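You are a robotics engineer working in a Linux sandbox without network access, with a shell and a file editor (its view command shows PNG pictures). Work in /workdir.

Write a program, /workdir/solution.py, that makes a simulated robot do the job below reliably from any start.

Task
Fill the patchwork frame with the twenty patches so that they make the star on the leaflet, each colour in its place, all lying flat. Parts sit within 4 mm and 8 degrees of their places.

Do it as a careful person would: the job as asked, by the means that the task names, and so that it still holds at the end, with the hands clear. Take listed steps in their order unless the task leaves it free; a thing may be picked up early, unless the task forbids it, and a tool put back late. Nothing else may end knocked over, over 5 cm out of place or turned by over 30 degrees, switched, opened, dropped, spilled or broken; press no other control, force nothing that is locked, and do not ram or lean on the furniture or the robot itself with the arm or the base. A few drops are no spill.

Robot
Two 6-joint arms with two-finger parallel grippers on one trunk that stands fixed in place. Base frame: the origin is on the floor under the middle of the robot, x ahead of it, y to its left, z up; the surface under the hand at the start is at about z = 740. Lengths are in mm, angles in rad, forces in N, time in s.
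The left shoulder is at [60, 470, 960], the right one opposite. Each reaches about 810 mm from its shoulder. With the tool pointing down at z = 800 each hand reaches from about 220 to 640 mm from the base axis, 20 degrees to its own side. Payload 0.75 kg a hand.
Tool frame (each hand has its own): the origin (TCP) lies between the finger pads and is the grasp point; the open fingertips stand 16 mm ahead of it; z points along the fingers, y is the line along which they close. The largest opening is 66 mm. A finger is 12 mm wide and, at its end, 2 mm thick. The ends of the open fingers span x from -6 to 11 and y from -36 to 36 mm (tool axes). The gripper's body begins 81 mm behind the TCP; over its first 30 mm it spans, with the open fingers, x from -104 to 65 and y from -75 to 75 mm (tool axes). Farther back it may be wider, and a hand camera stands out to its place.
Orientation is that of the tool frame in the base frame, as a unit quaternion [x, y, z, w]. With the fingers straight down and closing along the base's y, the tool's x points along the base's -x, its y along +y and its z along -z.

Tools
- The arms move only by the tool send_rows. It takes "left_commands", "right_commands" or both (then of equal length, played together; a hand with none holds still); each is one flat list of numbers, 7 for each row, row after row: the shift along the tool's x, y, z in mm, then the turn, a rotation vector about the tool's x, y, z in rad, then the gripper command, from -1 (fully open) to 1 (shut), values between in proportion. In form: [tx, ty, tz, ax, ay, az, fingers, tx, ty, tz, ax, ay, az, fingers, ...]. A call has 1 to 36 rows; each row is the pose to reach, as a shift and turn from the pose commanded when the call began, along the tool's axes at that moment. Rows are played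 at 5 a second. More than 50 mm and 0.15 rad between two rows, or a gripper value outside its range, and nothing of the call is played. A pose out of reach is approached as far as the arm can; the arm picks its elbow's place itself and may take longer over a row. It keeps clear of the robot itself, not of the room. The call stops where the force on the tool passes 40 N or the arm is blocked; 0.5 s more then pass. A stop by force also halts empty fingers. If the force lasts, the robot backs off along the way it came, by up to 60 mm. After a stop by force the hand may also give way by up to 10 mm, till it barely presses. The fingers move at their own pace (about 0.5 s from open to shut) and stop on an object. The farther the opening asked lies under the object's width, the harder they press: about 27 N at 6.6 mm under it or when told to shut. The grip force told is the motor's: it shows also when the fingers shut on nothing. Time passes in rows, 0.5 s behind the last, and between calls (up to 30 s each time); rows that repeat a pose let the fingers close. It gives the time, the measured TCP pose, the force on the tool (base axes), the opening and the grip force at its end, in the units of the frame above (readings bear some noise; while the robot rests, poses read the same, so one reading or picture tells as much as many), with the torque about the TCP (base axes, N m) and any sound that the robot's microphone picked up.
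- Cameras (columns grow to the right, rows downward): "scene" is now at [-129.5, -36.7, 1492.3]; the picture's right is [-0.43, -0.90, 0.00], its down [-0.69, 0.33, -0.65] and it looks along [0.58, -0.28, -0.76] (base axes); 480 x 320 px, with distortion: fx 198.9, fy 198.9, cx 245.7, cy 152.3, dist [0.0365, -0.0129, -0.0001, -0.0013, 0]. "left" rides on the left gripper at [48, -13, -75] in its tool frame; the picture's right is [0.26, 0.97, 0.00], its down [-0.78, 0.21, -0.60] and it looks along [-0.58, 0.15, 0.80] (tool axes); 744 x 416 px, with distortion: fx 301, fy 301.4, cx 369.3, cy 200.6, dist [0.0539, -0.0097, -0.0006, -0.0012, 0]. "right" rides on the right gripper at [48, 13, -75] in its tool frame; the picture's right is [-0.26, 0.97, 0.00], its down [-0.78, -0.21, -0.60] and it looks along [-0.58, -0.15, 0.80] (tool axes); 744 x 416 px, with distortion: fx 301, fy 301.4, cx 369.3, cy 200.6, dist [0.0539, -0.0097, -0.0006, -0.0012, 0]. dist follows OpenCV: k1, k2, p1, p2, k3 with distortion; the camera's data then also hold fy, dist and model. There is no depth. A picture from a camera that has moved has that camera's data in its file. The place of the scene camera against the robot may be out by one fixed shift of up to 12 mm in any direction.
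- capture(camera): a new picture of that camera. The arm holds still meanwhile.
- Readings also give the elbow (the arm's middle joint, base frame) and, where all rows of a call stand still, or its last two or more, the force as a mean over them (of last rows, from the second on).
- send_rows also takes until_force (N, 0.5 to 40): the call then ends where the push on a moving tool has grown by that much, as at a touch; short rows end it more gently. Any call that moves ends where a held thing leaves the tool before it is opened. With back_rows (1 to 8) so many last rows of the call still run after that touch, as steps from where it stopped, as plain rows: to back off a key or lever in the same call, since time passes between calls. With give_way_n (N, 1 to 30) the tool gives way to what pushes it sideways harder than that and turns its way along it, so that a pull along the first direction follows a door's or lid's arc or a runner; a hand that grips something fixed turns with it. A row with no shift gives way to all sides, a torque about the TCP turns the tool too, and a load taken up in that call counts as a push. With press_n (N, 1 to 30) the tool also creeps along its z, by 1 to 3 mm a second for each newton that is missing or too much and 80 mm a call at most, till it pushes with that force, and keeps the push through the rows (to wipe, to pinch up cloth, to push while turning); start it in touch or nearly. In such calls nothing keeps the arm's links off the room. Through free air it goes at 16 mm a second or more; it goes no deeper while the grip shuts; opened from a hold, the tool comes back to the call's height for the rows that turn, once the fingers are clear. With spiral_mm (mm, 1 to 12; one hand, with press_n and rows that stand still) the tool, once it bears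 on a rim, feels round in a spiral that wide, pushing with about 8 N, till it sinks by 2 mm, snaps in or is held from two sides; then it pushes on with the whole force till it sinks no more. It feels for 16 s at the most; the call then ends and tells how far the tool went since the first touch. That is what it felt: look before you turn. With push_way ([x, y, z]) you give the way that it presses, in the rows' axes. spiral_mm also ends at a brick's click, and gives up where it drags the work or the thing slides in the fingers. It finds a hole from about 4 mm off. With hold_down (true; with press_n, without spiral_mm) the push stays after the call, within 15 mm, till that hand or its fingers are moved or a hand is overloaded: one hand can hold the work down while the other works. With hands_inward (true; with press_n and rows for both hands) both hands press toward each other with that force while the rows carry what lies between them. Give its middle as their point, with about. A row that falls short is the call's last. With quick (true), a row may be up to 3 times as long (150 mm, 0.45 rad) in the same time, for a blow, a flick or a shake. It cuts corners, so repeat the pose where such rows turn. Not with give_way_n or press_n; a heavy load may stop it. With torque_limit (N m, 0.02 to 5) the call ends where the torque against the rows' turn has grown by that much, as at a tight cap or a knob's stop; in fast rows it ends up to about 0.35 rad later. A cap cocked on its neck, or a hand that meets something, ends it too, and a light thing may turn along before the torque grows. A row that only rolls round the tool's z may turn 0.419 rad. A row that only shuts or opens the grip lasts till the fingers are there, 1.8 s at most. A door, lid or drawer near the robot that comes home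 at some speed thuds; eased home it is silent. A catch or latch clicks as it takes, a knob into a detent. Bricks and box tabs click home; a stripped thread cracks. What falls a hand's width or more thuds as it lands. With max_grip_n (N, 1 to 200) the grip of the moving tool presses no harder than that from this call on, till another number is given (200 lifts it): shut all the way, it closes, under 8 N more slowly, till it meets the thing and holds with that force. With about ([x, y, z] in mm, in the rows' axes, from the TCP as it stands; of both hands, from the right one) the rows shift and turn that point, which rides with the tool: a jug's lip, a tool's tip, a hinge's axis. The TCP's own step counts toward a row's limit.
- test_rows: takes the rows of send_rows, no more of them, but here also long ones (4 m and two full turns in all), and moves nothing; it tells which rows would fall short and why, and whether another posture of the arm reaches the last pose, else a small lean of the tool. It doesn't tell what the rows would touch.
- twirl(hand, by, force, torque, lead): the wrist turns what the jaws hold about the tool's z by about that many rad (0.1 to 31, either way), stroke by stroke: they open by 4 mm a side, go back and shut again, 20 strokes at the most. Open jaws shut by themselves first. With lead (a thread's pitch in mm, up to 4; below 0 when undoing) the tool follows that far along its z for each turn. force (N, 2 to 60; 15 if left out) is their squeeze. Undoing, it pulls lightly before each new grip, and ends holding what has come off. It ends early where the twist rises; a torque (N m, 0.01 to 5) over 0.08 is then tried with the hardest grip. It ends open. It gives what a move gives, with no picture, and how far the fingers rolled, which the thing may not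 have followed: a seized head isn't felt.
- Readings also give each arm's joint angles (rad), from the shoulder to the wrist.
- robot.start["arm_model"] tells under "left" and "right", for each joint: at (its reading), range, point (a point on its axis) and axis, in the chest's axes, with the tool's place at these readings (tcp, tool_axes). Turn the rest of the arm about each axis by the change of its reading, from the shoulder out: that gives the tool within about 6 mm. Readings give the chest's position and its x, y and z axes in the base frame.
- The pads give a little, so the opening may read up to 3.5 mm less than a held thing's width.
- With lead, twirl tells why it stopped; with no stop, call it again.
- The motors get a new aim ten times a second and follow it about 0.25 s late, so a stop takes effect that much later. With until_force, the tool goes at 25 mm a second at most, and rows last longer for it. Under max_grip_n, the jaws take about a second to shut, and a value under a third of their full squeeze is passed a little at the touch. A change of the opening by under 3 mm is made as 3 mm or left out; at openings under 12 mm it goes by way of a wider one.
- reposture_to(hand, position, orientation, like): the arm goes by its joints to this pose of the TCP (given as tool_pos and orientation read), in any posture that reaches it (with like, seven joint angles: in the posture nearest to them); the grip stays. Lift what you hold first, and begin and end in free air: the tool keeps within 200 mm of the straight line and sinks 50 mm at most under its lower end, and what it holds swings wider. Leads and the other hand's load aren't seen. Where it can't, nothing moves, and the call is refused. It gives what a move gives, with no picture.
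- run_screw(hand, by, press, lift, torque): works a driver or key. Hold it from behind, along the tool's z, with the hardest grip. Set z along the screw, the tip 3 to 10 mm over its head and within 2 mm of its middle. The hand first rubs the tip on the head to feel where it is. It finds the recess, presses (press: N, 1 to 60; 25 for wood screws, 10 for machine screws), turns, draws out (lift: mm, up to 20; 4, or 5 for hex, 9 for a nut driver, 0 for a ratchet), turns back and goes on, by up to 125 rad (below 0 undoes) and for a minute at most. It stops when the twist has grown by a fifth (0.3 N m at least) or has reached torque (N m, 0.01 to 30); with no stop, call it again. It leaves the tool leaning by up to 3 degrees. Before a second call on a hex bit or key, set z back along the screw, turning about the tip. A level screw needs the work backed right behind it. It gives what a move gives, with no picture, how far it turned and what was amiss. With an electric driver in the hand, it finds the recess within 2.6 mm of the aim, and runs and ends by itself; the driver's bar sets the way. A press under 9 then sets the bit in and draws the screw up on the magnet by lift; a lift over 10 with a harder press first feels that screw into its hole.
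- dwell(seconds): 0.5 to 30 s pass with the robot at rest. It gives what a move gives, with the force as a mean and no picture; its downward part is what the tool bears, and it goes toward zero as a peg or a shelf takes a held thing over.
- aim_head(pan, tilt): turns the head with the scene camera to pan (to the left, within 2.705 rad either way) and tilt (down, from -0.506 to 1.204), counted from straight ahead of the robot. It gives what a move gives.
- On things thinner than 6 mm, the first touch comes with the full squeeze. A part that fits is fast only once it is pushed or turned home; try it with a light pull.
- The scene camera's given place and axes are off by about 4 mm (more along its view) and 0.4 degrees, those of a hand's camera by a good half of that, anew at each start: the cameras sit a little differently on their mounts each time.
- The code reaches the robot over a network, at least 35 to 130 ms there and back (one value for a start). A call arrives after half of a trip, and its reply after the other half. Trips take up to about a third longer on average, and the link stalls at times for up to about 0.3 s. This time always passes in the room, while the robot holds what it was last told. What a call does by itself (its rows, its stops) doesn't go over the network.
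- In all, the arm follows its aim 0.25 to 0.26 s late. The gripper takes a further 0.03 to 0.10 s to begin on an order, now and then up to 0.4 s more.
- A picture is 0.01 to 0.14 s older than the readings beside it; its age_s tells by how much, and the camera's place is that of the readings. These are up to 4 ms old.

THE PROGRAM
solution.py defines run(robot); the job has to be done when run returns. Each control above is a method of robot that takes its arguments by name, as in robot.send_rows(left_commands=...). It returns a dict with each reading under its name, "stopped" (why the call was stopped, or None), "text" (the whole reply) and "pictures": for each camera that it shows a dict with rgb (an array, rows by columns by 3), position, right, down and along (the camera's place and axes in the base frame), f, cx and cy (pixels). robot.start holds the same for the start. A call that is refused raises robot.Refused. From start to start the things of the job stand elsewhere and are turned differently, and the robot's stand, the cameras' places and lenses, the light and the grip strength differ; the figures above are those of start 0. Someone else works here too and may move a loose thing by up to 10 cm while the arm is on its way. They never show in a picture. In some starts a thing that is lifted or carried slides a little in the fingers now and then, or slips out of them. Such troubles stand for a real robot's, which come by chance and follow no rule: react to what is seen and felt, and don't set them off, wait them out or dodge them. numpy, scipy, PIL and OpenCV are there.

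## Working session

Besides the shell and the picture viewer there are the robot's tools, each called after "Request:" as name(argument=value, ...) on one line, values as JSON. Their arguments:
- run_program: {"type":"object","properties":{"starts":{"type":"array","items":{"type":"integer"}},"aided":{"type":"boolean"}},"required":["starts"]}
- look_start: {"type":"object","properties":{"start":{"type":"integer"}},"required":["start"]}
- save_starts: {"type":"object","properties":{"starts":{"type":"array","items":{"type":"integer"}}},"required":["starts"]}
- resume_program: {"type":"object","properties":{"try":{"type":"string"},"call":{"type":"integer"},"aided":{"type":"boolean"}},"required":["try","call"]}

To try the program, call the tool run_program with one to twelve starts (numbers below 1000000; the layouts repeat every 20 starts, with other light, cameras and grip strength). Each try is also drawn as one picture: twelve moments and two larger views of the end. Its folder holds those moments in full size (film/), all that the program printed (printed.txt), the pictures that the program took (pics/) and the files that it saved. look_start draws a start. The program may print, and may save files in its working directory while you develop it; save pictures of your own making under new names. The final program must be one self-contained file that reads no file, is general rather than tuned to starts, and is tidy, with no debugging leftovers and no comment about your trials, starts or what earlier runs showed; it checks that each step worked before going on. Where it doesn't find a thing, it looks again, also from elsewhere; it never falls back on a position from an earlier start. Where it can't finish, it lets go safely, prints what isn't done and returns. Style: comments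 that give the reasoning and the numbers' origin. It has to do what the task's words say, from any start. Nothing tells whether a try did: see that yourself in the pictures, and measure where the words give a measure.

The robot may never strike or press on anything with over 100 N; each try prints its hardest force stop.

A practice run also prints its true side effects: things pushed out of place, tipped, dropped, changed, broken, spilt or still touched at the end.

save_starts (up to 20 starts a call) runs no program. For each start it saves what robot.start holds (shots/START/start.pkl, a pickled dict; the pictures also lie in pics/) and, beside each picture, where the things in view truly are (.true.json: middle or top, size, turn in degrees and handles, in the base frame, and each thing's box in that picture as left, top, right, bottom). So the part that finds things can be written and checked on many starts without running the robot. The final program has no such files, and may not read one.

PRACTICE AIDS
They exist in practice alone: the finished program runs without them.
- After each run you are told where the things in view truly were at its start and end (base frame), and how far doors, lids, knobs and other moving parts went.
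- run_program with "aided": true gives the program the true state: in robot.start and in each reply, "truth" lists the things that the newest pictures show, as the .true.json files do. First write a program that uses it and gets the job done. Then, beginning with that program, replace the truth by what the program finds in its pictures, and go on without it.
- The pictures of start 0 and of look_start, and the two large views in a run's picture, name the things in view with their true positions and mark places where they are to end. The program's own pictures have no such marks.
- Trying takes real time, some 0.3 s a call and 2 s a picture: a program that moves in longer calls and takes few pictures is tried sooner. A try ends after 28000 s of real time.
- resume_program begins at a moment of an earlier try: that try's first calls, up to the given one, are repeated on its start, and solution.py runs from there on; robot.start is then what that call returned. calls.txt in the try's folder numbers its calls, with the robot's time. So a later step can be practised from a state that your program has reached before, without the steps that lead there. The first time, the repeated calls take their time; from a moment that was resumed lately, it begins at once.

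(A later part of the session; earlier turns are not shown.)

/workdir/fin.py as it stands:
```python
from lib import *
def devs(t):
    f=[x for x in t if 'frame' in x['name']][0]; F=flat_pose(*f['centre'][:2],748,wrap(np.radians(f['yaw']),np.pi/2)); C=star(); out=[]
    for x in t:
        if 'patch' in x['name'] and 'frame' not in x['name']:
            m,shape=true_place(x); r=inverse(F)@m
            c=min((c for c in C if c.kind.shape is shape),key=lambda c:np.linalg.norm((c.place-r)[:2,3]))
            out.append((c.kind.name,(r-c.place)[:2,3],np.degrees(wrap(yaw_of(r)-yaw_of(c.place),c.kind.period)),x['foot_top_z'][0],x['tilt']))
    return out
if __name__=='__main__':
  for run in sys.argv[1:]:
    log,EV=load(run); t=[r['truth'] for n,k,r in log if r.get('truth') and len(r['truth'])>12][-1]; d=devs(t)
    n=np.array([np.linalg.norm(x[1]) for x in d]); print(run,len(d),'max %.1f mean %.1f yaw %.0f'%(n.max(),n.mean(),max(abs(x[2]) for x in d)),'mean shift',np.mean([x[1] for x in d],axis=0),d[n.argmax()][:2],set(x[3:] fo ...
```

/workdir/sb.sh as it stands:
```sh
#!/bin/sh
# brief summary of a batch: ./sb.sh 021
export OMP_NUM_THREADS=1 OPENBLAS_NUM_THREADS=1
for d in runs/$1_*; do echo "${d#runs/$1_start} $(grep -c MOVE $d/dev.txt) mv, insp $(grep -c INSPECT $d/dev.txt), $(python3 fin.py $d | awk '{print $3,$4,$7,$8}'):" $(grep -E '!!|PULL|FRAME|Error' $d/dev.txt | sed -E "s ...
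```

Request:
run_program(starts=[305,402,407,408,410,411,414,416,418,403,417,400], aided=true)

```text
start 305: the program ran to its end; ended at 1177 s after 563 calls; force stops 0; side effects: none; picture: runs/023_start305/film.png
truly, at the start (base frame, mm): patchwork frame middle [419.0, -53.0, 748.0], turned -89.0 degrees; square patch middle [492.0, -219.0, 755.0], turned -178.0 degrees; large triangle patch middle [558.0, -353.0, 755.0], turned -91.0 degrees; small triangle patch middle [394.0, -289.0, 755.0], turned 175.0 degrees; small triangle patch middle [319.0, 298.0, 755.0], turned -177.0 degrees; square patch middle [344.0, -219.0, 755.0], turned 178.0 degrees; square patch middle [469.0, 294.0, 755.0], turned 87.0 degrees; large triangle patch middle [577.0, -248.0, 755.0], turned 132.0 degrees; small triangle patch middle [457.0, 223.0, 755.0], turned 53.0 degrees; small triangle patch middle [420.0, -369.0, 755.0], turned -3.0 degrees; square patch middle [324.0, 207.0, 755.0], turned 22.0 degrees; square patch middle [395.0, 297.0, 755.0], turned -90.0 degrees; large triangle patch middle [529.0, 157.0, 755.0], turned -96.0 degrees; small triangle patch middle [416.0, -221.0, 755.0], turned -174.0 degrees; small triangle patch middle [494.0, -369.0, 755.0], turned 5.0 degrees; square patch middle [344.0, -371.0, 755.0], turned -87.0 degrees
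truly, at the end (base frame, mm): patchwork frame middle [419.0, -54.0, 748.0], turned -89.0 degrees; square patch middle [359.0, -115.0, 759.0], turned 1.0 degrees; large triangle patch middle [358.0, -55.0, 759.0], turned 91.0 degrees; small triangle patch middle [479.0, -32.0, 759.0], turned -87.0 degrees; small triangle patch middle [479.0, -75.0, 759.0], turned 0.0 degrees; square patch middle [398.0, -34.0, 759.0], turned -90.0 degrees; square patch middle [478.0, 7.0, 759.0], turned -178.0 degrees; large triangle patch middle [420.0, -115.0, 759.0], turned -179.0 degrees; small triangle patch middle [396.0, 5.0, 759.0], turned 1.0 degrees; small triangle patch middle [398.0, -115.0, 759.0], turned -88.0 degrees; square patch middle [438.0, -32.0, 759.0], turned 91.0 degrees; square patch middle [480.0, -114.0, 759.0], turned 1.0 degrees; large triangle patch middle [480.0, -54.0, 759.0], turned -89.0 degrees; small triangle patch middle [359.0, -76.0, 759.0], turned 91.0 degrees; small triangle patch middle [358.0, -34.0, 759.0], turned -179.0 degrees; square patch middle [440.0, -75.0, 759.0], turned -179.0 degrees
The star is complete.

start 402: the program ran to its end; ended at 1204 s after 586 calls; force stops 0; side effects: none; picture: runs/023_start402/film.png
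truly, at the start (base frame, mm): patchwork frame middle [407.0, -151.0, 748.0], turned -90.0 degrees; square patch middle [442.0, -319.0, 755.0], turned -178.0 degrees; large triangle patch middle [508.0, -453.0, 755.0], turned -91.0 degrees; small triangle patch middle [296.0, -397.0, 755.0], turned -83.0 degrees; small triangle patch middle [295.0, 208.0, 755.0], turned 179.0 degrees; square patch middle [280.0, -294.0, 755.0], turned -92.0 degrees; square patch middle [444.0, 194.0, 755.0], turned 84.0 degrees; large triangle patch middle [508.0, -337.0, 755.0], turned -96.0 degrees; small triangle patch middle [287.0, 137.0, 755.0], turned 84.0 degrees; small triangle patch middle [370.0, -469.0, 755.0], turned -3.0 degrees; square patch middle [354.0, 51.0, 755.0], turned 168.0 degrees; square patch middle [371.0, 202.0, 755.0], turned -94.0 degrees; large triangle patch middle [510.0, 36.0, 755.0], turned 69.0 degrees; small triangle patch middle [366.0, -321.0, 755.0], turned -174.0 degrees; small triangle patch middle [435.0, -431.0, 755.0], turned 136.0 degrees; square patch middle [294.0, -471.0, 755.0], turned -87.0 degrees
truly, at the end (base frame, mm): patchwork frame middle [407.0, -150.0, 748.0], turned -90.0 degrees; square patch middle [468.0, -91.0, 759.0], turned 179.0 degrees; large triangle patch middle [408.0, -90.0, 759.0], turned -1.0 degrees; small triangle patch middle [428.0, -211.0, 759.0], turned 180.0 degrees; small triangle patch middle [385.0, -211.0, 759.0], turned -90.0 degrees; square patch middle [387.0, -130.0, 759.0], turned -1.0 degrees; square patch middle [346.0, -211.0, 759.0], turned -90.0 degrees; large triangle patch middle [468.0, -152.0, 759.0], turned -90.0 degrees; small triangle patch middle [347.0, -172.0, 759.0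], turned 90.0 degrees; small triangle patch middle [430.0, -91.0, 759.0], turned 90.0 degrees; square patch middle [387.0, -172.0, 759.0], turned -90.0 degrees; square patch middle [467.0, -212.0, 759.0], turned 90.0 degrees; large triangle patch middle [407.0, -212.0, 759.0], turned 180.0 degrees; small triangle patch middle [467.0, -131.0, 759.0], turned -91.0 degrees; small triangle patch middle [467.0, -172.0, 759.0], turned 0.0 degrees; square patch middle [426.0, -172.0, 759.0], turned -91.0 degrees
The star is complete.

start 407: the program ran to its end; ended at 957 s after 506 calls; force stops 0; side effects: none; picture: runs/023_start407/film.png
truly, at the start (base frame, mm): patchwork frame middle [516.0, -242.0, 748.0], turned 96.0 degrees; square patch middle [498.0, -434.0, 755.0], turned -94.0 degrees; large triangle patch middle [558.0, -553.0, 755.0], turned -91.0 degrees; small triangle patch middle [347.0, -497.0, 755.0], turned -83.0 degrees; small triangle patch middle [318.0, 87.0, 755.0], turned -175.0 degrees; square patch middle [325.0, -399.0, 755.0], turned -18.0 degrees; square patch middle [468.0, 86.0, 755.0], turned 89.0 degrees; large triangle patch middle [568.0, -450.0, 755.0], turned 102.0 degrees; small triangle patch middle [467.0, 3.0, 755.0], turned -148.0 degrees; small triangle patch middle [420.0, -569.0, 755.0], turned -3.0 degrees; square patch middle [383.0, -59.0, 755.0], turned -77.0 degrees; square patch middle [394.0, 88.0, 755.0], turned -88.0 degrees; large triangle patch middle [532.0, -48.0, 755.0], turned -95.0 degrees; small triangle patch middle [438.0, -402.0, 755.0], turned 24.0 degrees; small triangle patch middle [479.0, -554.0, 755.0], turned 156.0 degrees; square patch middle [344.0, -571.0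, 755.0], turned -87.0 degrees
truly, at the end (base frame, mm): patchwork frame middle [515.0, -242.0, 748.0], turned 96.0 degrees; square patch middle [448.0, -189.0, 759.0], turned -84.0 degrees; large triangle patch middle [454.0, -249.0, 759.0], turned 96.0 degrees; small triangle patch middle [543.0, -300.0, 759.0], turned -174.0 degrees; small triangle patch middle [454.0, -228.0, 759.0], turned -174.0 degrees; square patch middle [537.0, -261.0, 759.0], turned -84.0 degrees; square patch middle [582.0, -296.0, 759.0], turned 6.0 degrees; large triangle patch middle [510.0, -182.0, 759.0], turned 6.0 degrees; small triangle patch middle [458.0, -271.0, 759.0], turned 96.0 degrees; small triangle patch middle [501.0, -305.0, 759.0], turned -83.0 degrees; square patch middle [533.0, -220.0, 759.0], turned -84.0 degrees; square patch middle [461.0, -309.0, 759.0], turned 96.0 degrees; large triangle patch middle [522.0, -303.0, 759.0], turned -174.0 degrees; small triangle patch middle [572.0, -215.0, 759.0], turned -84.0 degrees; small triangle patch middle [530.0, -182.0, 759.0], turned 96.0 degrees; square patch middle [493.0, -225.0, 759.0], turned 6.0 degrees
The star is complete.

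start 408: the program ran to its end; ended at 1077 s after 524 calls; force stops 0; side effects: none; picture: runs/023_start408/film.png
truly, at the start (base frame, mm): patchwork frame middle [352.0, -90.0, 748.0], turned 88.0 degrees; square patch middle [456.0, -268.0, 755.0], turned -177.0 degrees; large triangle patch middle [470.0, -414.0, 755.0], turned 65.0 degrees; small triangle patch middle [312.0, -349.0, 755.0], turned -82.0 degrees; small triangle patch middle [307.0, 239.0, 755.0], turned -177.0 degrees; square patch middle [308.0, -271.0, 755.0], turned 180.0 degrees; square patch middle [457.0, 236.0, 755.0], turned 88.0 degrees; large triangle patch middle [522.0, -285.0, 755.0], turned -95.0 degrees; small triangle patch middle [304.0, 168.0, 755.0], turned 89.0 degrees; small triangle patch middle [387.0, -420.0, 755.0], turned -2.0 degrees; square patch middle [377.0, 87.0, 755.0], turned 172.0 degrees; square patch middle [383.0, 239.0, 755.0], turned -90.0 degrees; large triangle patch middle [518.0, 100.0, 755.0], turned -96.0 degrees; small triangle patch middle [380.0, -272.0, 755.0], turned -173.0 degrees; small triangle patch middle [456.0, -328.0, 755.0], turned 113.0 degrees; square patch middle [540.0, -374.0, 755.0], turned 61.0 degrees
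truly, at the end (base frame, mm): patchwork frame middle [352.0, -90.0, 748.0], turned 88.0 degrees; square patch middle [411.0, -153.0, 759.0], turned 89.0 degrees; large triangle patch middle [413.0, -92.0, 759.0], turned -92.0 degrees; small triangle patch middle [371.0, -152.0, 759.0], turned 178.0 degrees; small triangle patch middle [328.0, -150.0, 759.0], turned -92.0 degrees; square patch middle [372.0, -112.0, 759.0], turned 88.0 degrees; square patch middle [294.0, -28.0, 759.0], turned 89.0 degrees; large triangle patch middle [355.0, -29.0, 759.0], turned -2.0 degrees; small triangle patch middle [332.0, -30.0, 759.0], turned 0.0 degrees; small triangle patch middle [375.0, -32.0, 759.0], turned 89.0 degrees; square patch middle [331.0, -109.0, 759.0], turned -92.0 degrees; square patch middle [290.0, -149.0, 759.0], turned 88.0 degrees; large triangle patch middle [349.0, -152.0, 759.0], turned 178.0 degrees; small triangle patch middle [413.0, -70.0, 759.0], turned -93.0 degrees; small triangle patch middle [411.0, -114.0, 759.0], turned -2.0 degrees; square patch middle [332.0, -69.0, 759.0], turned 91.0 degrees
The star is complete.

start 410: the program ran to its end; ended at 1130 s after 547 calls; force stops 0; side effects: none; picture: runs/023_start410/film.png
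truly, at the start (base frame, mm): patchwork frame middle [363.0, -206.0, 748.0], turned -90.0 degrees; square patch middle [442.0, -369.0, 755.0], turned -178.0 degrees; large triangle patch middle [508.0, -503.0, 755.0], turned -91.0 degrees; small triangle patch middle [350.0, -460.0, 755.0], turned -56.0 degrees; small triangle patch middle [292.0, 139.0, 755.0], turned -174.0 degrees; square patch middle [294.0, -369.0, 755.0], turned 178.0 degrees; square patch middle [442.0, 141.0, 755.0], turned 90.0 degrees; large triangle patch middle [506.0, -401.0, 755.0], turned 91.0 degrees; small triangle patch middle [298.0, 50.0, 755.0], turned -9.0 degrees; small triangle patch middle [370.0, -519.0, 755.0], turned -3.0 degrees; square patch middle [317.0, -30.0, 755.0], turned 148.0 degrees; square patch middle [368.0, 141.0, 755.0], turned -87.0 degrees; large triangle patch middle [508.0, 7.0, 755.0], turned -94.0 degrees; small triangle patch middle [366.0, -371.0, 755.0], turned -174.0 degrees; small triangle patch middle [444.0, -519.0, 755.0], turned 5.0 degrees; square patch middle [277.0, -466.0, 755.0], turned -58.0 degrees
truly, at the end (base frame, mm): patchwork frame middle [363.0, -206.0, 748.0], turned -90.0 degrees; square patch middle [423.0, -147.0, 759.0], turned -179.0 degrees; large triangle patch middle [424.0, -208.0, 759.0], turned -90.0 degrees; small triangle patch middle [304.0, -228.0, 759.0], turned 91.0 degrees; small triangle patch middle [342.0, -267.0, 759.0], turned -90.0 degrees; square patch middle [342.0, -187.0, 759.0], turned 180.0 degrees; square patch middle [424.0, -267.0, 759.0], turned 0.0 degrees; large triangle patch middle [362.0, -147.0, 759.0], turned 0.0 degrees; small triangle patch middle [424.0, -185.0, 759.0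], turned -89.0 degrees; small triangle patch middle [385.0, -146.0, 759.0], turned 90.0 degrees; square patch middle [383.0, -187.0, 759.0], turned 90.0 degrees; square patch middle [302.0, -267.0, 759.0], turned 90.0 degrees; large triangle patch middle [302.0, -207.0, 759.0], turned 90.0 degrees; small triangle patch middle [384.0, -266.0, 759.0], turned -180.0 degrees; small triangle patch middle [423.0, -228.0, 759.0], turned 1.0 degrees; square patch middle [384.0, -227.0, 759.0], turned 0.0 degrees
The star is complete.

start 411: the program ran to its end; ended at 1495 s after 725 calls; force stops 0; side effects: none; picture: runs/023_start411/film.png
truly, at the start (base frame, mm): patchwork frame middle [521.0, -140.0, 748.0], turned 76.0 degrees; square patch middle [548.0, -339.0, 755.0], turned -179.0 degrees; large triangle patch middle [607.0, -502.0, 755.0], turned 171.0 degrees; small triangle patch middle [402.0, -415.0, 755.0], turned -84.0 degrees; small triangle patch middle [387.0, 191.0, 755.0], turned -175.0 degrees; square patch middle [414.0, -345.0, 755.0], turned -171.0 degrees; square patch middle [537.0, 193.0, 755.0], turned 90.0 degrees; large triangle patch middle [639.0, -358.0, 755.0], turned 118.0 degrees; small triangle patch middle [386.0, 120.0, 755.0], turned 91.0 degrees; small triangle patch middle [475.0, -488.0, 755.0], turned -4.0 degrees; square patch middle [523.0, 117.0, 755.0], turned 84.0 degrees; square patch middle [463.0, 193.0, 755.0], turned -88.0 degrees; large triangle patch middle [602.0, 59.0, 755.0], turned -94.0 degrees; small triangle patch middle [473.0, -340.0, 755.0], turned -175.0 degrees; small triangle patch middle [533.0, -434.0, 755.0], turned 165.0 degrees; square patch middle [380.0, -500.0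, 755.0], turned 139.0 degrees
truly, at the end (base frame, mm): patchwork frame middle [519.0, -139.0, 748.0], turned 76.0 degrees; square patch middle [446.0, -183.0, 759.0], turned -14.0 degrees; large triangle patch middle [460.0, -123.0, 759.0], turned 76.0 degrees; small triangle patch middle [513.0, -74.0, 759.0], turned -13.0 degrees; small triangle patch middle [556.0, -85.0, 759.0], turned 76.0 degrees; square patch middle [504.0, -113.0, 759.0], turned -14.0 degrees; square patch middle [563.0, -211.0, 759.0], turned -13.0 degrees; large triangle patch middle [504.0, -197.0, 759.0], turned 166.0 degrees; small triangle patch middle [582.0, -131.0, 759.0], turned -104.0 degrees; small triangle patch middle [484.0, -191.0, 759.0], turned -103.0 degrees; square patch middle [497.0, -153.0, 759.0], turned -103.0 degrees; square patch middle [475.0, -65.0, 759.0], turned 166.0 degrees; large triangle patch middle [535.0, -79.0, 759.0], turned -14.0 degrees; small triangle patch middle [455.0, -146.0, 759.0], turned 77.0 degrees; small triangle patch middle [466.0, -103.0, 759.0], turned 166.0 degrees; square patch middle [535.0, -163.0, 759.0], turned -14.0 degrees
The star is complete.

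start 414: the program ran to its end; ended at 1071 s after 522 calls; force stops 0; side effects: none; picture: runs/023_start414/film.png
truly, at the start (base frame, mm): patchwork frame middle [446.0, -197.0, 748.0], turned -84.0 degrees; square patch middle [503.0, -369.0, 755.0], turned -177.0 degrees; large triangle patch middle [585.0, -540.0, 755.0], turned 40.0 degrees; small triangle patch middle [359.0, -450.0, 755.0], turned -82.0 degrees; small triangle patch middle [342.0, 139.0, 755.0], turned -174.0 degrees; square patch middle [355.0, -373.0, 755.0], turned 180.0 degrees; square patch middle [492.0, 141.0, 755.0], turned 90.0 degrees; large triangle patch middle [576.0, -409.0, 755.0], turned -121.0 degrees; small triangle patch middle [342.0, 67.0, 755.0], turned 91.0 degrees; small triangle patch middle [434.0, -521.0, 755.0], turned -2.0 degrees; square patch middle [418.0, -11.0, 755.0], turned 174.0 degrees; square patch middle [418.0, 141.0, 755.0], turned -87.0 degrees; large triangle patch middle [630.0, 110.0, 751.0], turned -96.0 degrees; small triangle patch middle [427.0, -373.0, 755.0], turned -173.0 degrees; small triangle patch middle [508.0, -519.0, 755.0], turned 7.0 degrees; square patch middle [339.0, -508.0, 755.0], turned -72.0 degrees
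truly, at the end (base frame, mm): patchwork frame middle [446.0, -197.0, 748.0], turned -84.0 degrees; square patch middle [498.0, -131.0, 759.0], turned -174.0 degrees; large triangle patch middle [438.0, -136.0, 759.0], turned 6.0 degrees; small triangle patch middle [472.0, -255.0, 759.0], turned -174.0 degrees; small triangle patch middle [430.0, -259.0, 759.0], turned -83.0 degrees; square patch middle [421.0, -180.0, 759.0], turned -84.0 degrees; square patch middle [391.0, -264.0, 759.0], turned 6.0 degrees; large triangle patch middle [506.0, -191.0, 759.0], turned -84.0 degrees; small triangle patch middle [387.0, -225.0, 759.0], turned 95.0 degrees; small triangle patch middle [459.0, -135.0, 759.0], turned 96.0 degrees; square patch middle [426.0, -220.0, 759.0], turned 6.0 degrees; square patch middle [512.0, -251.0, 759.0], turned -174.0 degrees; large triangle patch middle [450.0, -258.0, 759.0], turned -174.0 degrees; small triangle patch middle [502.0, -170.0, 759.0], turned -87.0 degrees; small triangle patch middle [508.0, -212.0, 759.0], turned 6.0 degrees; square patch middle [466.0, -216.0, 759.0], turned -83.0 degrees
The star is complete.

start 416: the program ran to its end; ended at 1117 s after 544 calls; force stops 0; side effects: none; picture: runs/023_start416/film.png
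truly, at the start (base frame, mm): patchwork frame middle [431.0, -125.0, 748.0], turned -89.0 degrees; square patch middle [491.0, -323.0, 755.0], turned -177.0 degrees; large triangle patch middle [562.0, -472.0, 755.0], turned 113.0 degrees; small triangle patch middle [347.0, -403.0, 755.0], turned -82.0 degrees; small triangle patch middle [327.0, 198.0, 755.0], turned -176.0 degrees; square patch middle [343.0, -326.0, 755.0], turned 180.0 degrees; square patch middle [477.0, 197.0, 755.0], turned 89.0 degrees; large triangle patch middle [578.0, -322.0, 755.0], turned 118.0 degrees; small triangle patch middle [325.0, 126.0, 755.0], turned 90.0 degrees; small triangle patch middle [423.0, -474.0, 755.0], turned -2.0 degrees; square patch middle [402.0, 70.0, 755.0], turned 7.0 degrees; square patch middle [403.0, 199.0, 755.0], turned -89.0 degrees; large triangle patch middle [540.0, 62.0, 755.0], turned -95.0 degrees; small triangle patch middle [415.0, -326.0, 755.0], turned -173.0 degrees; small triangle patch middle [496.0, -472.0, 755.0], turned 6.0 degrees; square patch middle [347.0, -478.0, 755.0], turned -86.0 degrees
truly, at the end (base frame, mm): patchwork frame middle [431.0, -124.0, 748.0], turned -89.0 degrees; square patch middle [369.0, -65.0, 759.0], turned -89.0 degrees; large triangle patch middle [492.0, -124.0, 759.0], turned -89.0 degrees; small triangle patch middle [453.0, -184.0, 759.0], turned -178.0 degrees; small triangle patch middle [410.0, -184.0, 759.0], turned -88.0 degrees; square patch middle [409.0, -104.0, 759.0], turned -89.0 degrees; square patch middle [372.0, -186.0, 759.0], turned -89.0 degrees; large triangle patch middle [370.0, -125.0, 759.0], turned 91.0 degrees; small triangle patch middle [372.0, -147.0, 759.0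], turned 91.0 degrees; small triangle patch middle [370.0, -103.0, 759.0], turned -179.0 degrees; square patch middle [412.0, -144.0, 759.0], turned -179.0 degrees; square patch middle [489.0, -62.0, 759.0], turned 1.0 degrees; large triangle patch middle [431.0, -185.0, 759.0], turned -179.0 degrees; small triangle patch middle [490.0, -101.0, 759.0], turned -90.0 degrees; small triangle patch middle [492.0, -145.0, 759.0], turned 1.0 degrees; square patch middle [452.0, -144.0, 759.0], turned -178.0 degrees
The star is complete.

start 418: the program ran to its end; ended at 1086 s after 568 calls; force stops 0; side effects: none; picture: runs/023_start418/film.png
truly, at the start (base frame, mm): patchwork frame middle [403.0, -195.0, 748.0], turned -93.0 degrees; square patch middle [451.0, -365.0, 755.0], turned -179.0 degrees; large triangle patch middle [514.0, -500.0, 755.0], turned -92.0 degrees; small triangle patch middle [303.0, -440.0, 755.0], turned -85.0 degrees; small triangle patch middle [304.0, 149.0, 755.0], turned -180.0 degrees; square patch middle [303.0, -362.0, 755.0], turned 177.0 degrees; square patch middle [453.0, 137.0, 755.0], turned 84.0 degrees; large triangle patch middle [516.0, -384.0, 755.0], turned -97.0 degrees; small triangle patch middle [297.0, 78.0, 755.0], turned 85.0 degrees; small triangle patch middle [376.0, -514.0, 755.0], turned -4.0 degrees; square patch middle [365.0, -7.0, 755.0], turned 168.0 degrees; square patch middle [379.0, 144.0, 755.0], turned -93.0 degrees; large triangle patch middle [506.0, -2.0, 755.0], turned -99.0 degrees; small triangle patch middle [375.0, -366.0, 755.0], turned -176.0 degrees; small triangle patch middle [450.0, -515.0, 755.0], turned 4.0 degrees; square patch middle [300.0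, -514.0, 755.0], turned -88.0 degrees
truly, at the end (base frame, mm): patchwork frame middle [403.0, -195.0, 748.0], turned -94.0 degrees; square patch middle [467.0, -138.0, 759.0], turned 176.0 degrees; large triangle patch middle [408.0, -134.0, 759.0], turned -3.0 degrees; small triangle patch middle [341.0, -213.0, 759.0], turned 87.0 degrees; small triangle patch middle [378.0, -254.0, 759.0], turned -94.0 degrees; square patch middle [384.0, -173.0, 759.0], turned -94.0 degrees; square patch middle [339.0, -252.0, 759.0], turned 176.0 degrees; large triangle patch middle [464.0, -199.0, 759.0], turned -94.0 degrees; small triangle patch middle [422.0, -256.0, 759.0], turned 176.0 degrees; small triangle patch middle [429.0, -136.0, 759.0], turned 86.0 degrees; square patch middle [424.0, -175.0, 759.0], turned 86.0 degrees; square patch middle [460.0, -259.0, 759.0], turned 176.0 degrees; large triangle patch middle [342.0, -189.0, 759.0], turned 87.0 degrees; small triangle patch middle [465.0, -178.0, 759.0], turned -93.0 degrees; small triangle patch middle [462.0, -220.0, 759.0], turned -4.0 degrees; square patch middle [423.0, -215.0, 759.0], turned -93.0 degrees
The star is complete.

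start 403: the program ran to its end; ended at 1151 s after 539 calls; force stops 0; side effects: none; picture: runs/023_start403/film.png
truly, at the start (base frame, mm): patchwork frame middle [501.0, -35.0, 748.0], turned -76.0 degrees; square patch middle [492.0, -219.0, 755.0], turned -178.0 degrees; large triangle patch middle [558.0, -353.0, 755.0], turned -91.0 degrees; small triangle patch middle [346.0, -297.0, 755.0], turned -83.0 degrees; small triangle patch middle [351.0, 307.0, 755.0], turned -176.0 degrees; square patch middle [325.0, -227.0, 755.0], turned 84.0 degrees; square patch middle [501.0, 304.0, 755.0], turned 88.0 degrees; large triangle patch middle [558.0, -237.0, 755.0], turned -96.0 degrees; small triangle patch middle [349.0, 235.0, 755.0], turned 89.0 degrees; small triangle patch middle [420.0, -369.0, 755.0], turned -3.0 degrees; square patch middle [422.0, 154.0, 755.0], turned 172.0 degrees; square patch middle [427.0, 306.0, 755.0], turned -89.0 degrees; large triangle patch middle [572.0, 140.0, 755.0], turned 66.0 degrees; small triangle patch middle [416.0, -221.0, 755.0], turned -174.0 degrees; small triangle patch middle [494.0, -369.0, 755.0], turned 5.0 degrees; square patch middle [344.0, -371.0, 755.0], turned -87.0 degrees
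truly, at the end (base frame, mm): patchwork frame middle [501.0, -36.0, 748.0], turned -76.0 degrees; square patch middle [457.0, -109.0, 759.0], turned 13.0 degrees; large triangle patch middle [442.0, -51.0, 759.0], turned 104.0 degrees; small triangle patch middle [536.0, -89.0, 759.0], turned -166.0 degrees; small triangle patch middle [507.0, 27.0, 759.0], turned 105.0 degrees; square patch middle [476.0, -21.0, 759.0], turned -166.0 degrees; square patch middle [546.0, 37.0, 759.0], turned -76.0 degrees; large triangle patch middle [516.0, -95.0, 759.0], turned -166.0 degrees; small triangle patch middle [465.0, 17.0, 759.0], turned 14.0 degrees; small triangle patch middle [439.0, -29.0, 759.0], turned -165.0 degrees; square patch middle [486.0, -59.0, 759.0], turned -76.0 degrees; square patch middle [575.0, -80.0, 759.0], turned -76.0 degrees; large triangle patch middle [485.0, 23.0, 759.0], turned 14.0 degrees; small triangle patch middle [449.0, -72.0, 759.0], turned 103.0 degrees; small triangle patch middle [494.0, -100.0, 759.0], turned -77.0 degrees; square patch middle [527.0, -51.0, 759.0], turned 103.0 degrees
The star is complete.

start 417: the program ran to its end; ended at 1351 s after 666 calls; force stops 0; side effects: none; picture: runs/023_start417/film.png
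truly, at the start (base frame, mm): patchwork frame middle [515.0, -84.0, 748.0], turned -93.0 degrees; square patch middle [540.0, -270.0, 755.0], turned 179.0 degrees; large triangle patch middle [599.0, -407.0, 755.0], turned -94.0 degrees; small triangle patch middle [430.0, -341.0, 755.0], turned 29.0 degrees; small triangle patch middle [385.0, 232.0, 755.0], turned -174.0 degrees; square patch middle [404.0, -251.0, 755.0], turned 100.0 degrees; square patch middle [535.0, 235.0, 755.0], turned 90.0 degrees; large triangle patch middle [605.0, -291.0, 755.0], turned -99.0 degrees; small triangle patch middle [385.0, 160.0, 755.0], turned 91.0 degrees; small triangle patch middle [461.0, -416.0, 755.0], turned -6.0 degrees; square patch middle [461.0, 82.0, 755.0], turned 174.0 degrees; square patch middle [461.0, 234.0, 755.0], turned -87.0 degrees; large triangle patch middle [678.0, 211.0, 751.0], turned -98.0 degrees; small triangle patch middle [464.0, -268.0, 755.0], turned -177.0 degrees; small triangle patch middle [534.0, -419.0, 755.0], turned 2.0 degrees; square patch middle [533.0, -357.0, 755.0], turned 96.0 degrees
truly, at the end (base frame, mm): patchwork frame middle [511.0, -85.0, 748.0], turned -94.0 degrees; square patch middle [447.0, -142.0, 759.0], turned -4.0 degrees; large triangle patch middle [450.0, -81.0, 759.0], turned 86.0 degrees; small triangle patch middle [530.0, -146.0, 759.0], turned 177.0 degrees; small triangle patch middle [536.0, -27.0, 759.0], turned 86.0 degrees; square patch middle [492.0, -64.0, 759.0], turned -94.0 degrees; square patch middle [576.0, -28.0, 759.0], turned 86.0 degrees; large triangle patch middle [506.0, -146.0, 759.0], turned 176.0 degrees; small triangle patch middle [571.0, -67.0, 759.0], turned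 -94.0 degrees; small triangle patch middle [452.0, -60.0, 759.0], turned 176.0 degrees; square patch middle [488.0, -104.0, 759.0], turned 86.0 degrees; square patch middle [455.0, -20.0, 759.0], turned -4.0 degrees; large triangle patch middle [572.0, -90.0, 759.0], turned -92.0 degrees; small triangle patch middle [450.0, -103.0, 759.0], turned 86.0 degrees; small triangle patch middle [485.0, -144.0, 759.0], turned -94.0 degrees; square patch middle [531.0, -108.0, 759.0], turned -3.0 degrees
The star is complete.

start 400: the program ran to its end; ended at 1402 s after 660 calls; force stops 0; side effects: none; picture: runs/023_start400/film.png
truly, at the start (base frame, mm): patchwork frame middle [533.0, -149.0, 748.0], turned -88.0 degrees; square patch middle [543.0, -309.0, 755.0], turned 143.0 degrees; large triangle patch middle [608.0, -453.0, 755.0], turned -91.0 degrees; small triangle patch middle [396.0, -397.0, 755.0], turned -83.0 degrees; small triangle patch middle [403.0, 200.0, 755.0], turned -178.0 degrees; square patch middle [395.0, -306.0, 755.0], turned 175.0 degrees; square patch middle [553.0, 193.0, 755.0], turned 86.0 degrees; large triangle patch middle [612.0, -317.0, 755.0], turned 83.0 degrees; small triangle patch middle [398.0, 129.0, 755.0], turned 87.0 degrees; small triangle patch middle [470.0, -469.0, 755.0], turned -3.0 degrees; square patch middle [469.0, 46.0, 755.0], turned 170.0 degrees; square patch middle [479.0, 198.0, 755.0], turned -91.0 degrees; large triangle patch middle [610.0, 56.0, 755.0], turned -97.0 degrees; small triangle patch middle [466.0, -321.0, 755.0], turned -174.0 degrees; small triangle patch middle [544.0, -469.0, 755.0], turned 5.0 degrees; square patch middle [396.0, -459.0, 755.0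], turned 141.0 degrees
truly, at the end (base frame, mm): patchwork frame middle [532.0, -149.0, 748.0], turned -88.0 degrees; square patch middle [469.0, -91.0, 759.0], turned -178.0 degrees; large triangle patch middle [471.0, -151.0, 759.0], turned 92.0 degrees; small triangle patch middle [556.0, -208.0, 759.0], turned -177.0 degrees; small triangle patch middle [551.0, -88.0, 759.0], turned 93.0 degrees; square patch middle [510.0, -129.0, 759.0], turned -88.0 degrees; square patch middle [595.0, -207.0, 759.0], turned -87.0 degrees; large triangle patch middle [534.0, -210.0, 759.0], turned -178.0 degrees; small triangle patch middle [591.0, -124.0, 759.0], turned -88.0 degrees; small triangle patch middle [513.0, -211.0, 759.0], turned -88.0 degrees; square patch middle [550.0, -128.0, 759.0], turned 92.0 degrees; square patch middle [474.0, -212.0, 759.0], turned 92.0 degrees; large triangle patch middle [593.0, -145.0, 759.0], turned -88.0 degrees; small triangle patch middle [508.0, -89.0, 759.0], turned 3.0 degrees; small triangle patch middle [470.0, -129.0, 759.0], turned -178.0 degrees; square patch middle [555.0, -169.0, 759.0], turned 5.0 degrees
The star is complete.
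```

```bash
cd /workdir && ./sb.sh 023
```

```text
305 25 mv, insp 2, max 2.1 yaw 2: 503 yellow gone;
400 31 mv, insp 2, max 2.5 yaw 3:
402 26 mv, insp 2, max 2.2 yaw 1: 130 put_down something is in the way of ;486 yellow gone;
403 24 mv, insp 1, max 1.8 yaw 1: 386 blue gone;
407 23 mv, insp 2, max 2.3 yaw 1:
408 22 mv, insp 2, max 2.3 yaw 3: 131 drive Stopped('stopped in row 6 (lef;
410 25 mv, insp 2, max 2.2 yaw 1:
411 34 mv, insp 4, max 3.0 yaw 1: 260 cream gone;
414 24 mv, insp 1, max 3.1 yaw 3:
416 25 mv, insp 1, max 1.9 yaw 1:
417 31 mv, insp 2, max 2.2 yaw 2: 287 take the fingers missed the knob;297 blue gone;431 slid in the fingers;
418 26 mv, insp 2, max 2.3 yaw 1: 171 green gone;
```

```bash
cd /workdir && ls src runs | head -80 && wc -l src/*
```

```text
runs:
002_start1
003_start1
004_start2
004_start5
005_start2
006_start2
007_start2
008_start2
009_start2
010_start0
010_start14
011_start10
011_start15
011_start17
011_start3
011_start4
011_start6
012_start2
013_start0
013_start2
014_start1
014_start2
014_start3
014_start4
014_start5
014_start6
015_start1
015_start10
015_start11
015_start12
015_start13
015_start14
015_start15
015_start16
015_start5
015_start7
015_start8
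015_start9
016_start14
017_start0
017_start14
017_start17
017_start18
017_start19
017_start2
017_start3
017_start4
017_start5
017_start6
018_start25
018_start34
018_start40
018_start41
018_start42
018_start43
018_start44
018_start46
018_start47
018_start48
018_start49
018_start57
019_start100
019_start101
019_start102
019_start103
019_start104
019_start105
019_start106
019_start107
019_start108
019_start109
019_start110
019_start111
020_start120
020_start121
020_start123
020_start137
021_start202
021_start207
   396 src/a_arm.py
   418 src/b_vision.py
   227 src/c_patch.py
   174 src/d_hand.py
   101 src/dev.py
   146 src/e_plan.py
   629 src/f_job.py
  2091 total
```

```bash
cd /workdir && cp -r src src_023 && ls runs | grep 023; awk '$1>=120 && $1<=140' runs/023_start402/dev.txt | cut -c1-220
```

```text
023_start305
023_start400
023_start402
023_start403
023_start407
023_start408
023_start410
023_start411
023_start414
023_start416
023_start417
023_start418
 120   305    refit green  True 0.97/84 d[-0.5  0.2  0.3 -0.  -0.1 -0.2]
 122   309       nudge [-0.5  1.2 10.8] -> [-0.5  1.   0.2] -0.3 False
 123   310    picked width 10.8 [ 5.4  0.  30.3]
 126   315    refit green held True 0.86/35 d[-1.  -0.3  0.1  0.   0.1  0. ]
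 128   320       nudge [ 3.5 -5.9 19.6] -> [ 5.  -7.5 19.7] 0.0
 129   322       nudge [ 5.  -7.5 19.7] -> [ 5.8 -8.4 19.7] 0.2
 130   325       nudge [ 5.8 -8.4 19.7] -> [ 6.2 -8.4 19.6] -0.1
 130   325 !! put_down Setback('something is in the way of a patch')
 130   325 RECOVER width 11.2
 134   330    refit green held True 0.93/41 d[ 0.3 -0.3  0.6 -0.  -0.1  0.4]
 136   334       nudge [-0.3  1.3  2.7] -> [1.  0.2 2.7] -0.1
 139   338    refit green  True 0.97/81 d[-0.4 -0.5  0.2 -0.  -0.1 -0.4]
 139   338 == MOVE right green [471.4  99.7 744.2  74.5] -> cell 10 [ 342.8 -213.8  748.   -90.6] grip 142 lean 35 cost 6.1
```

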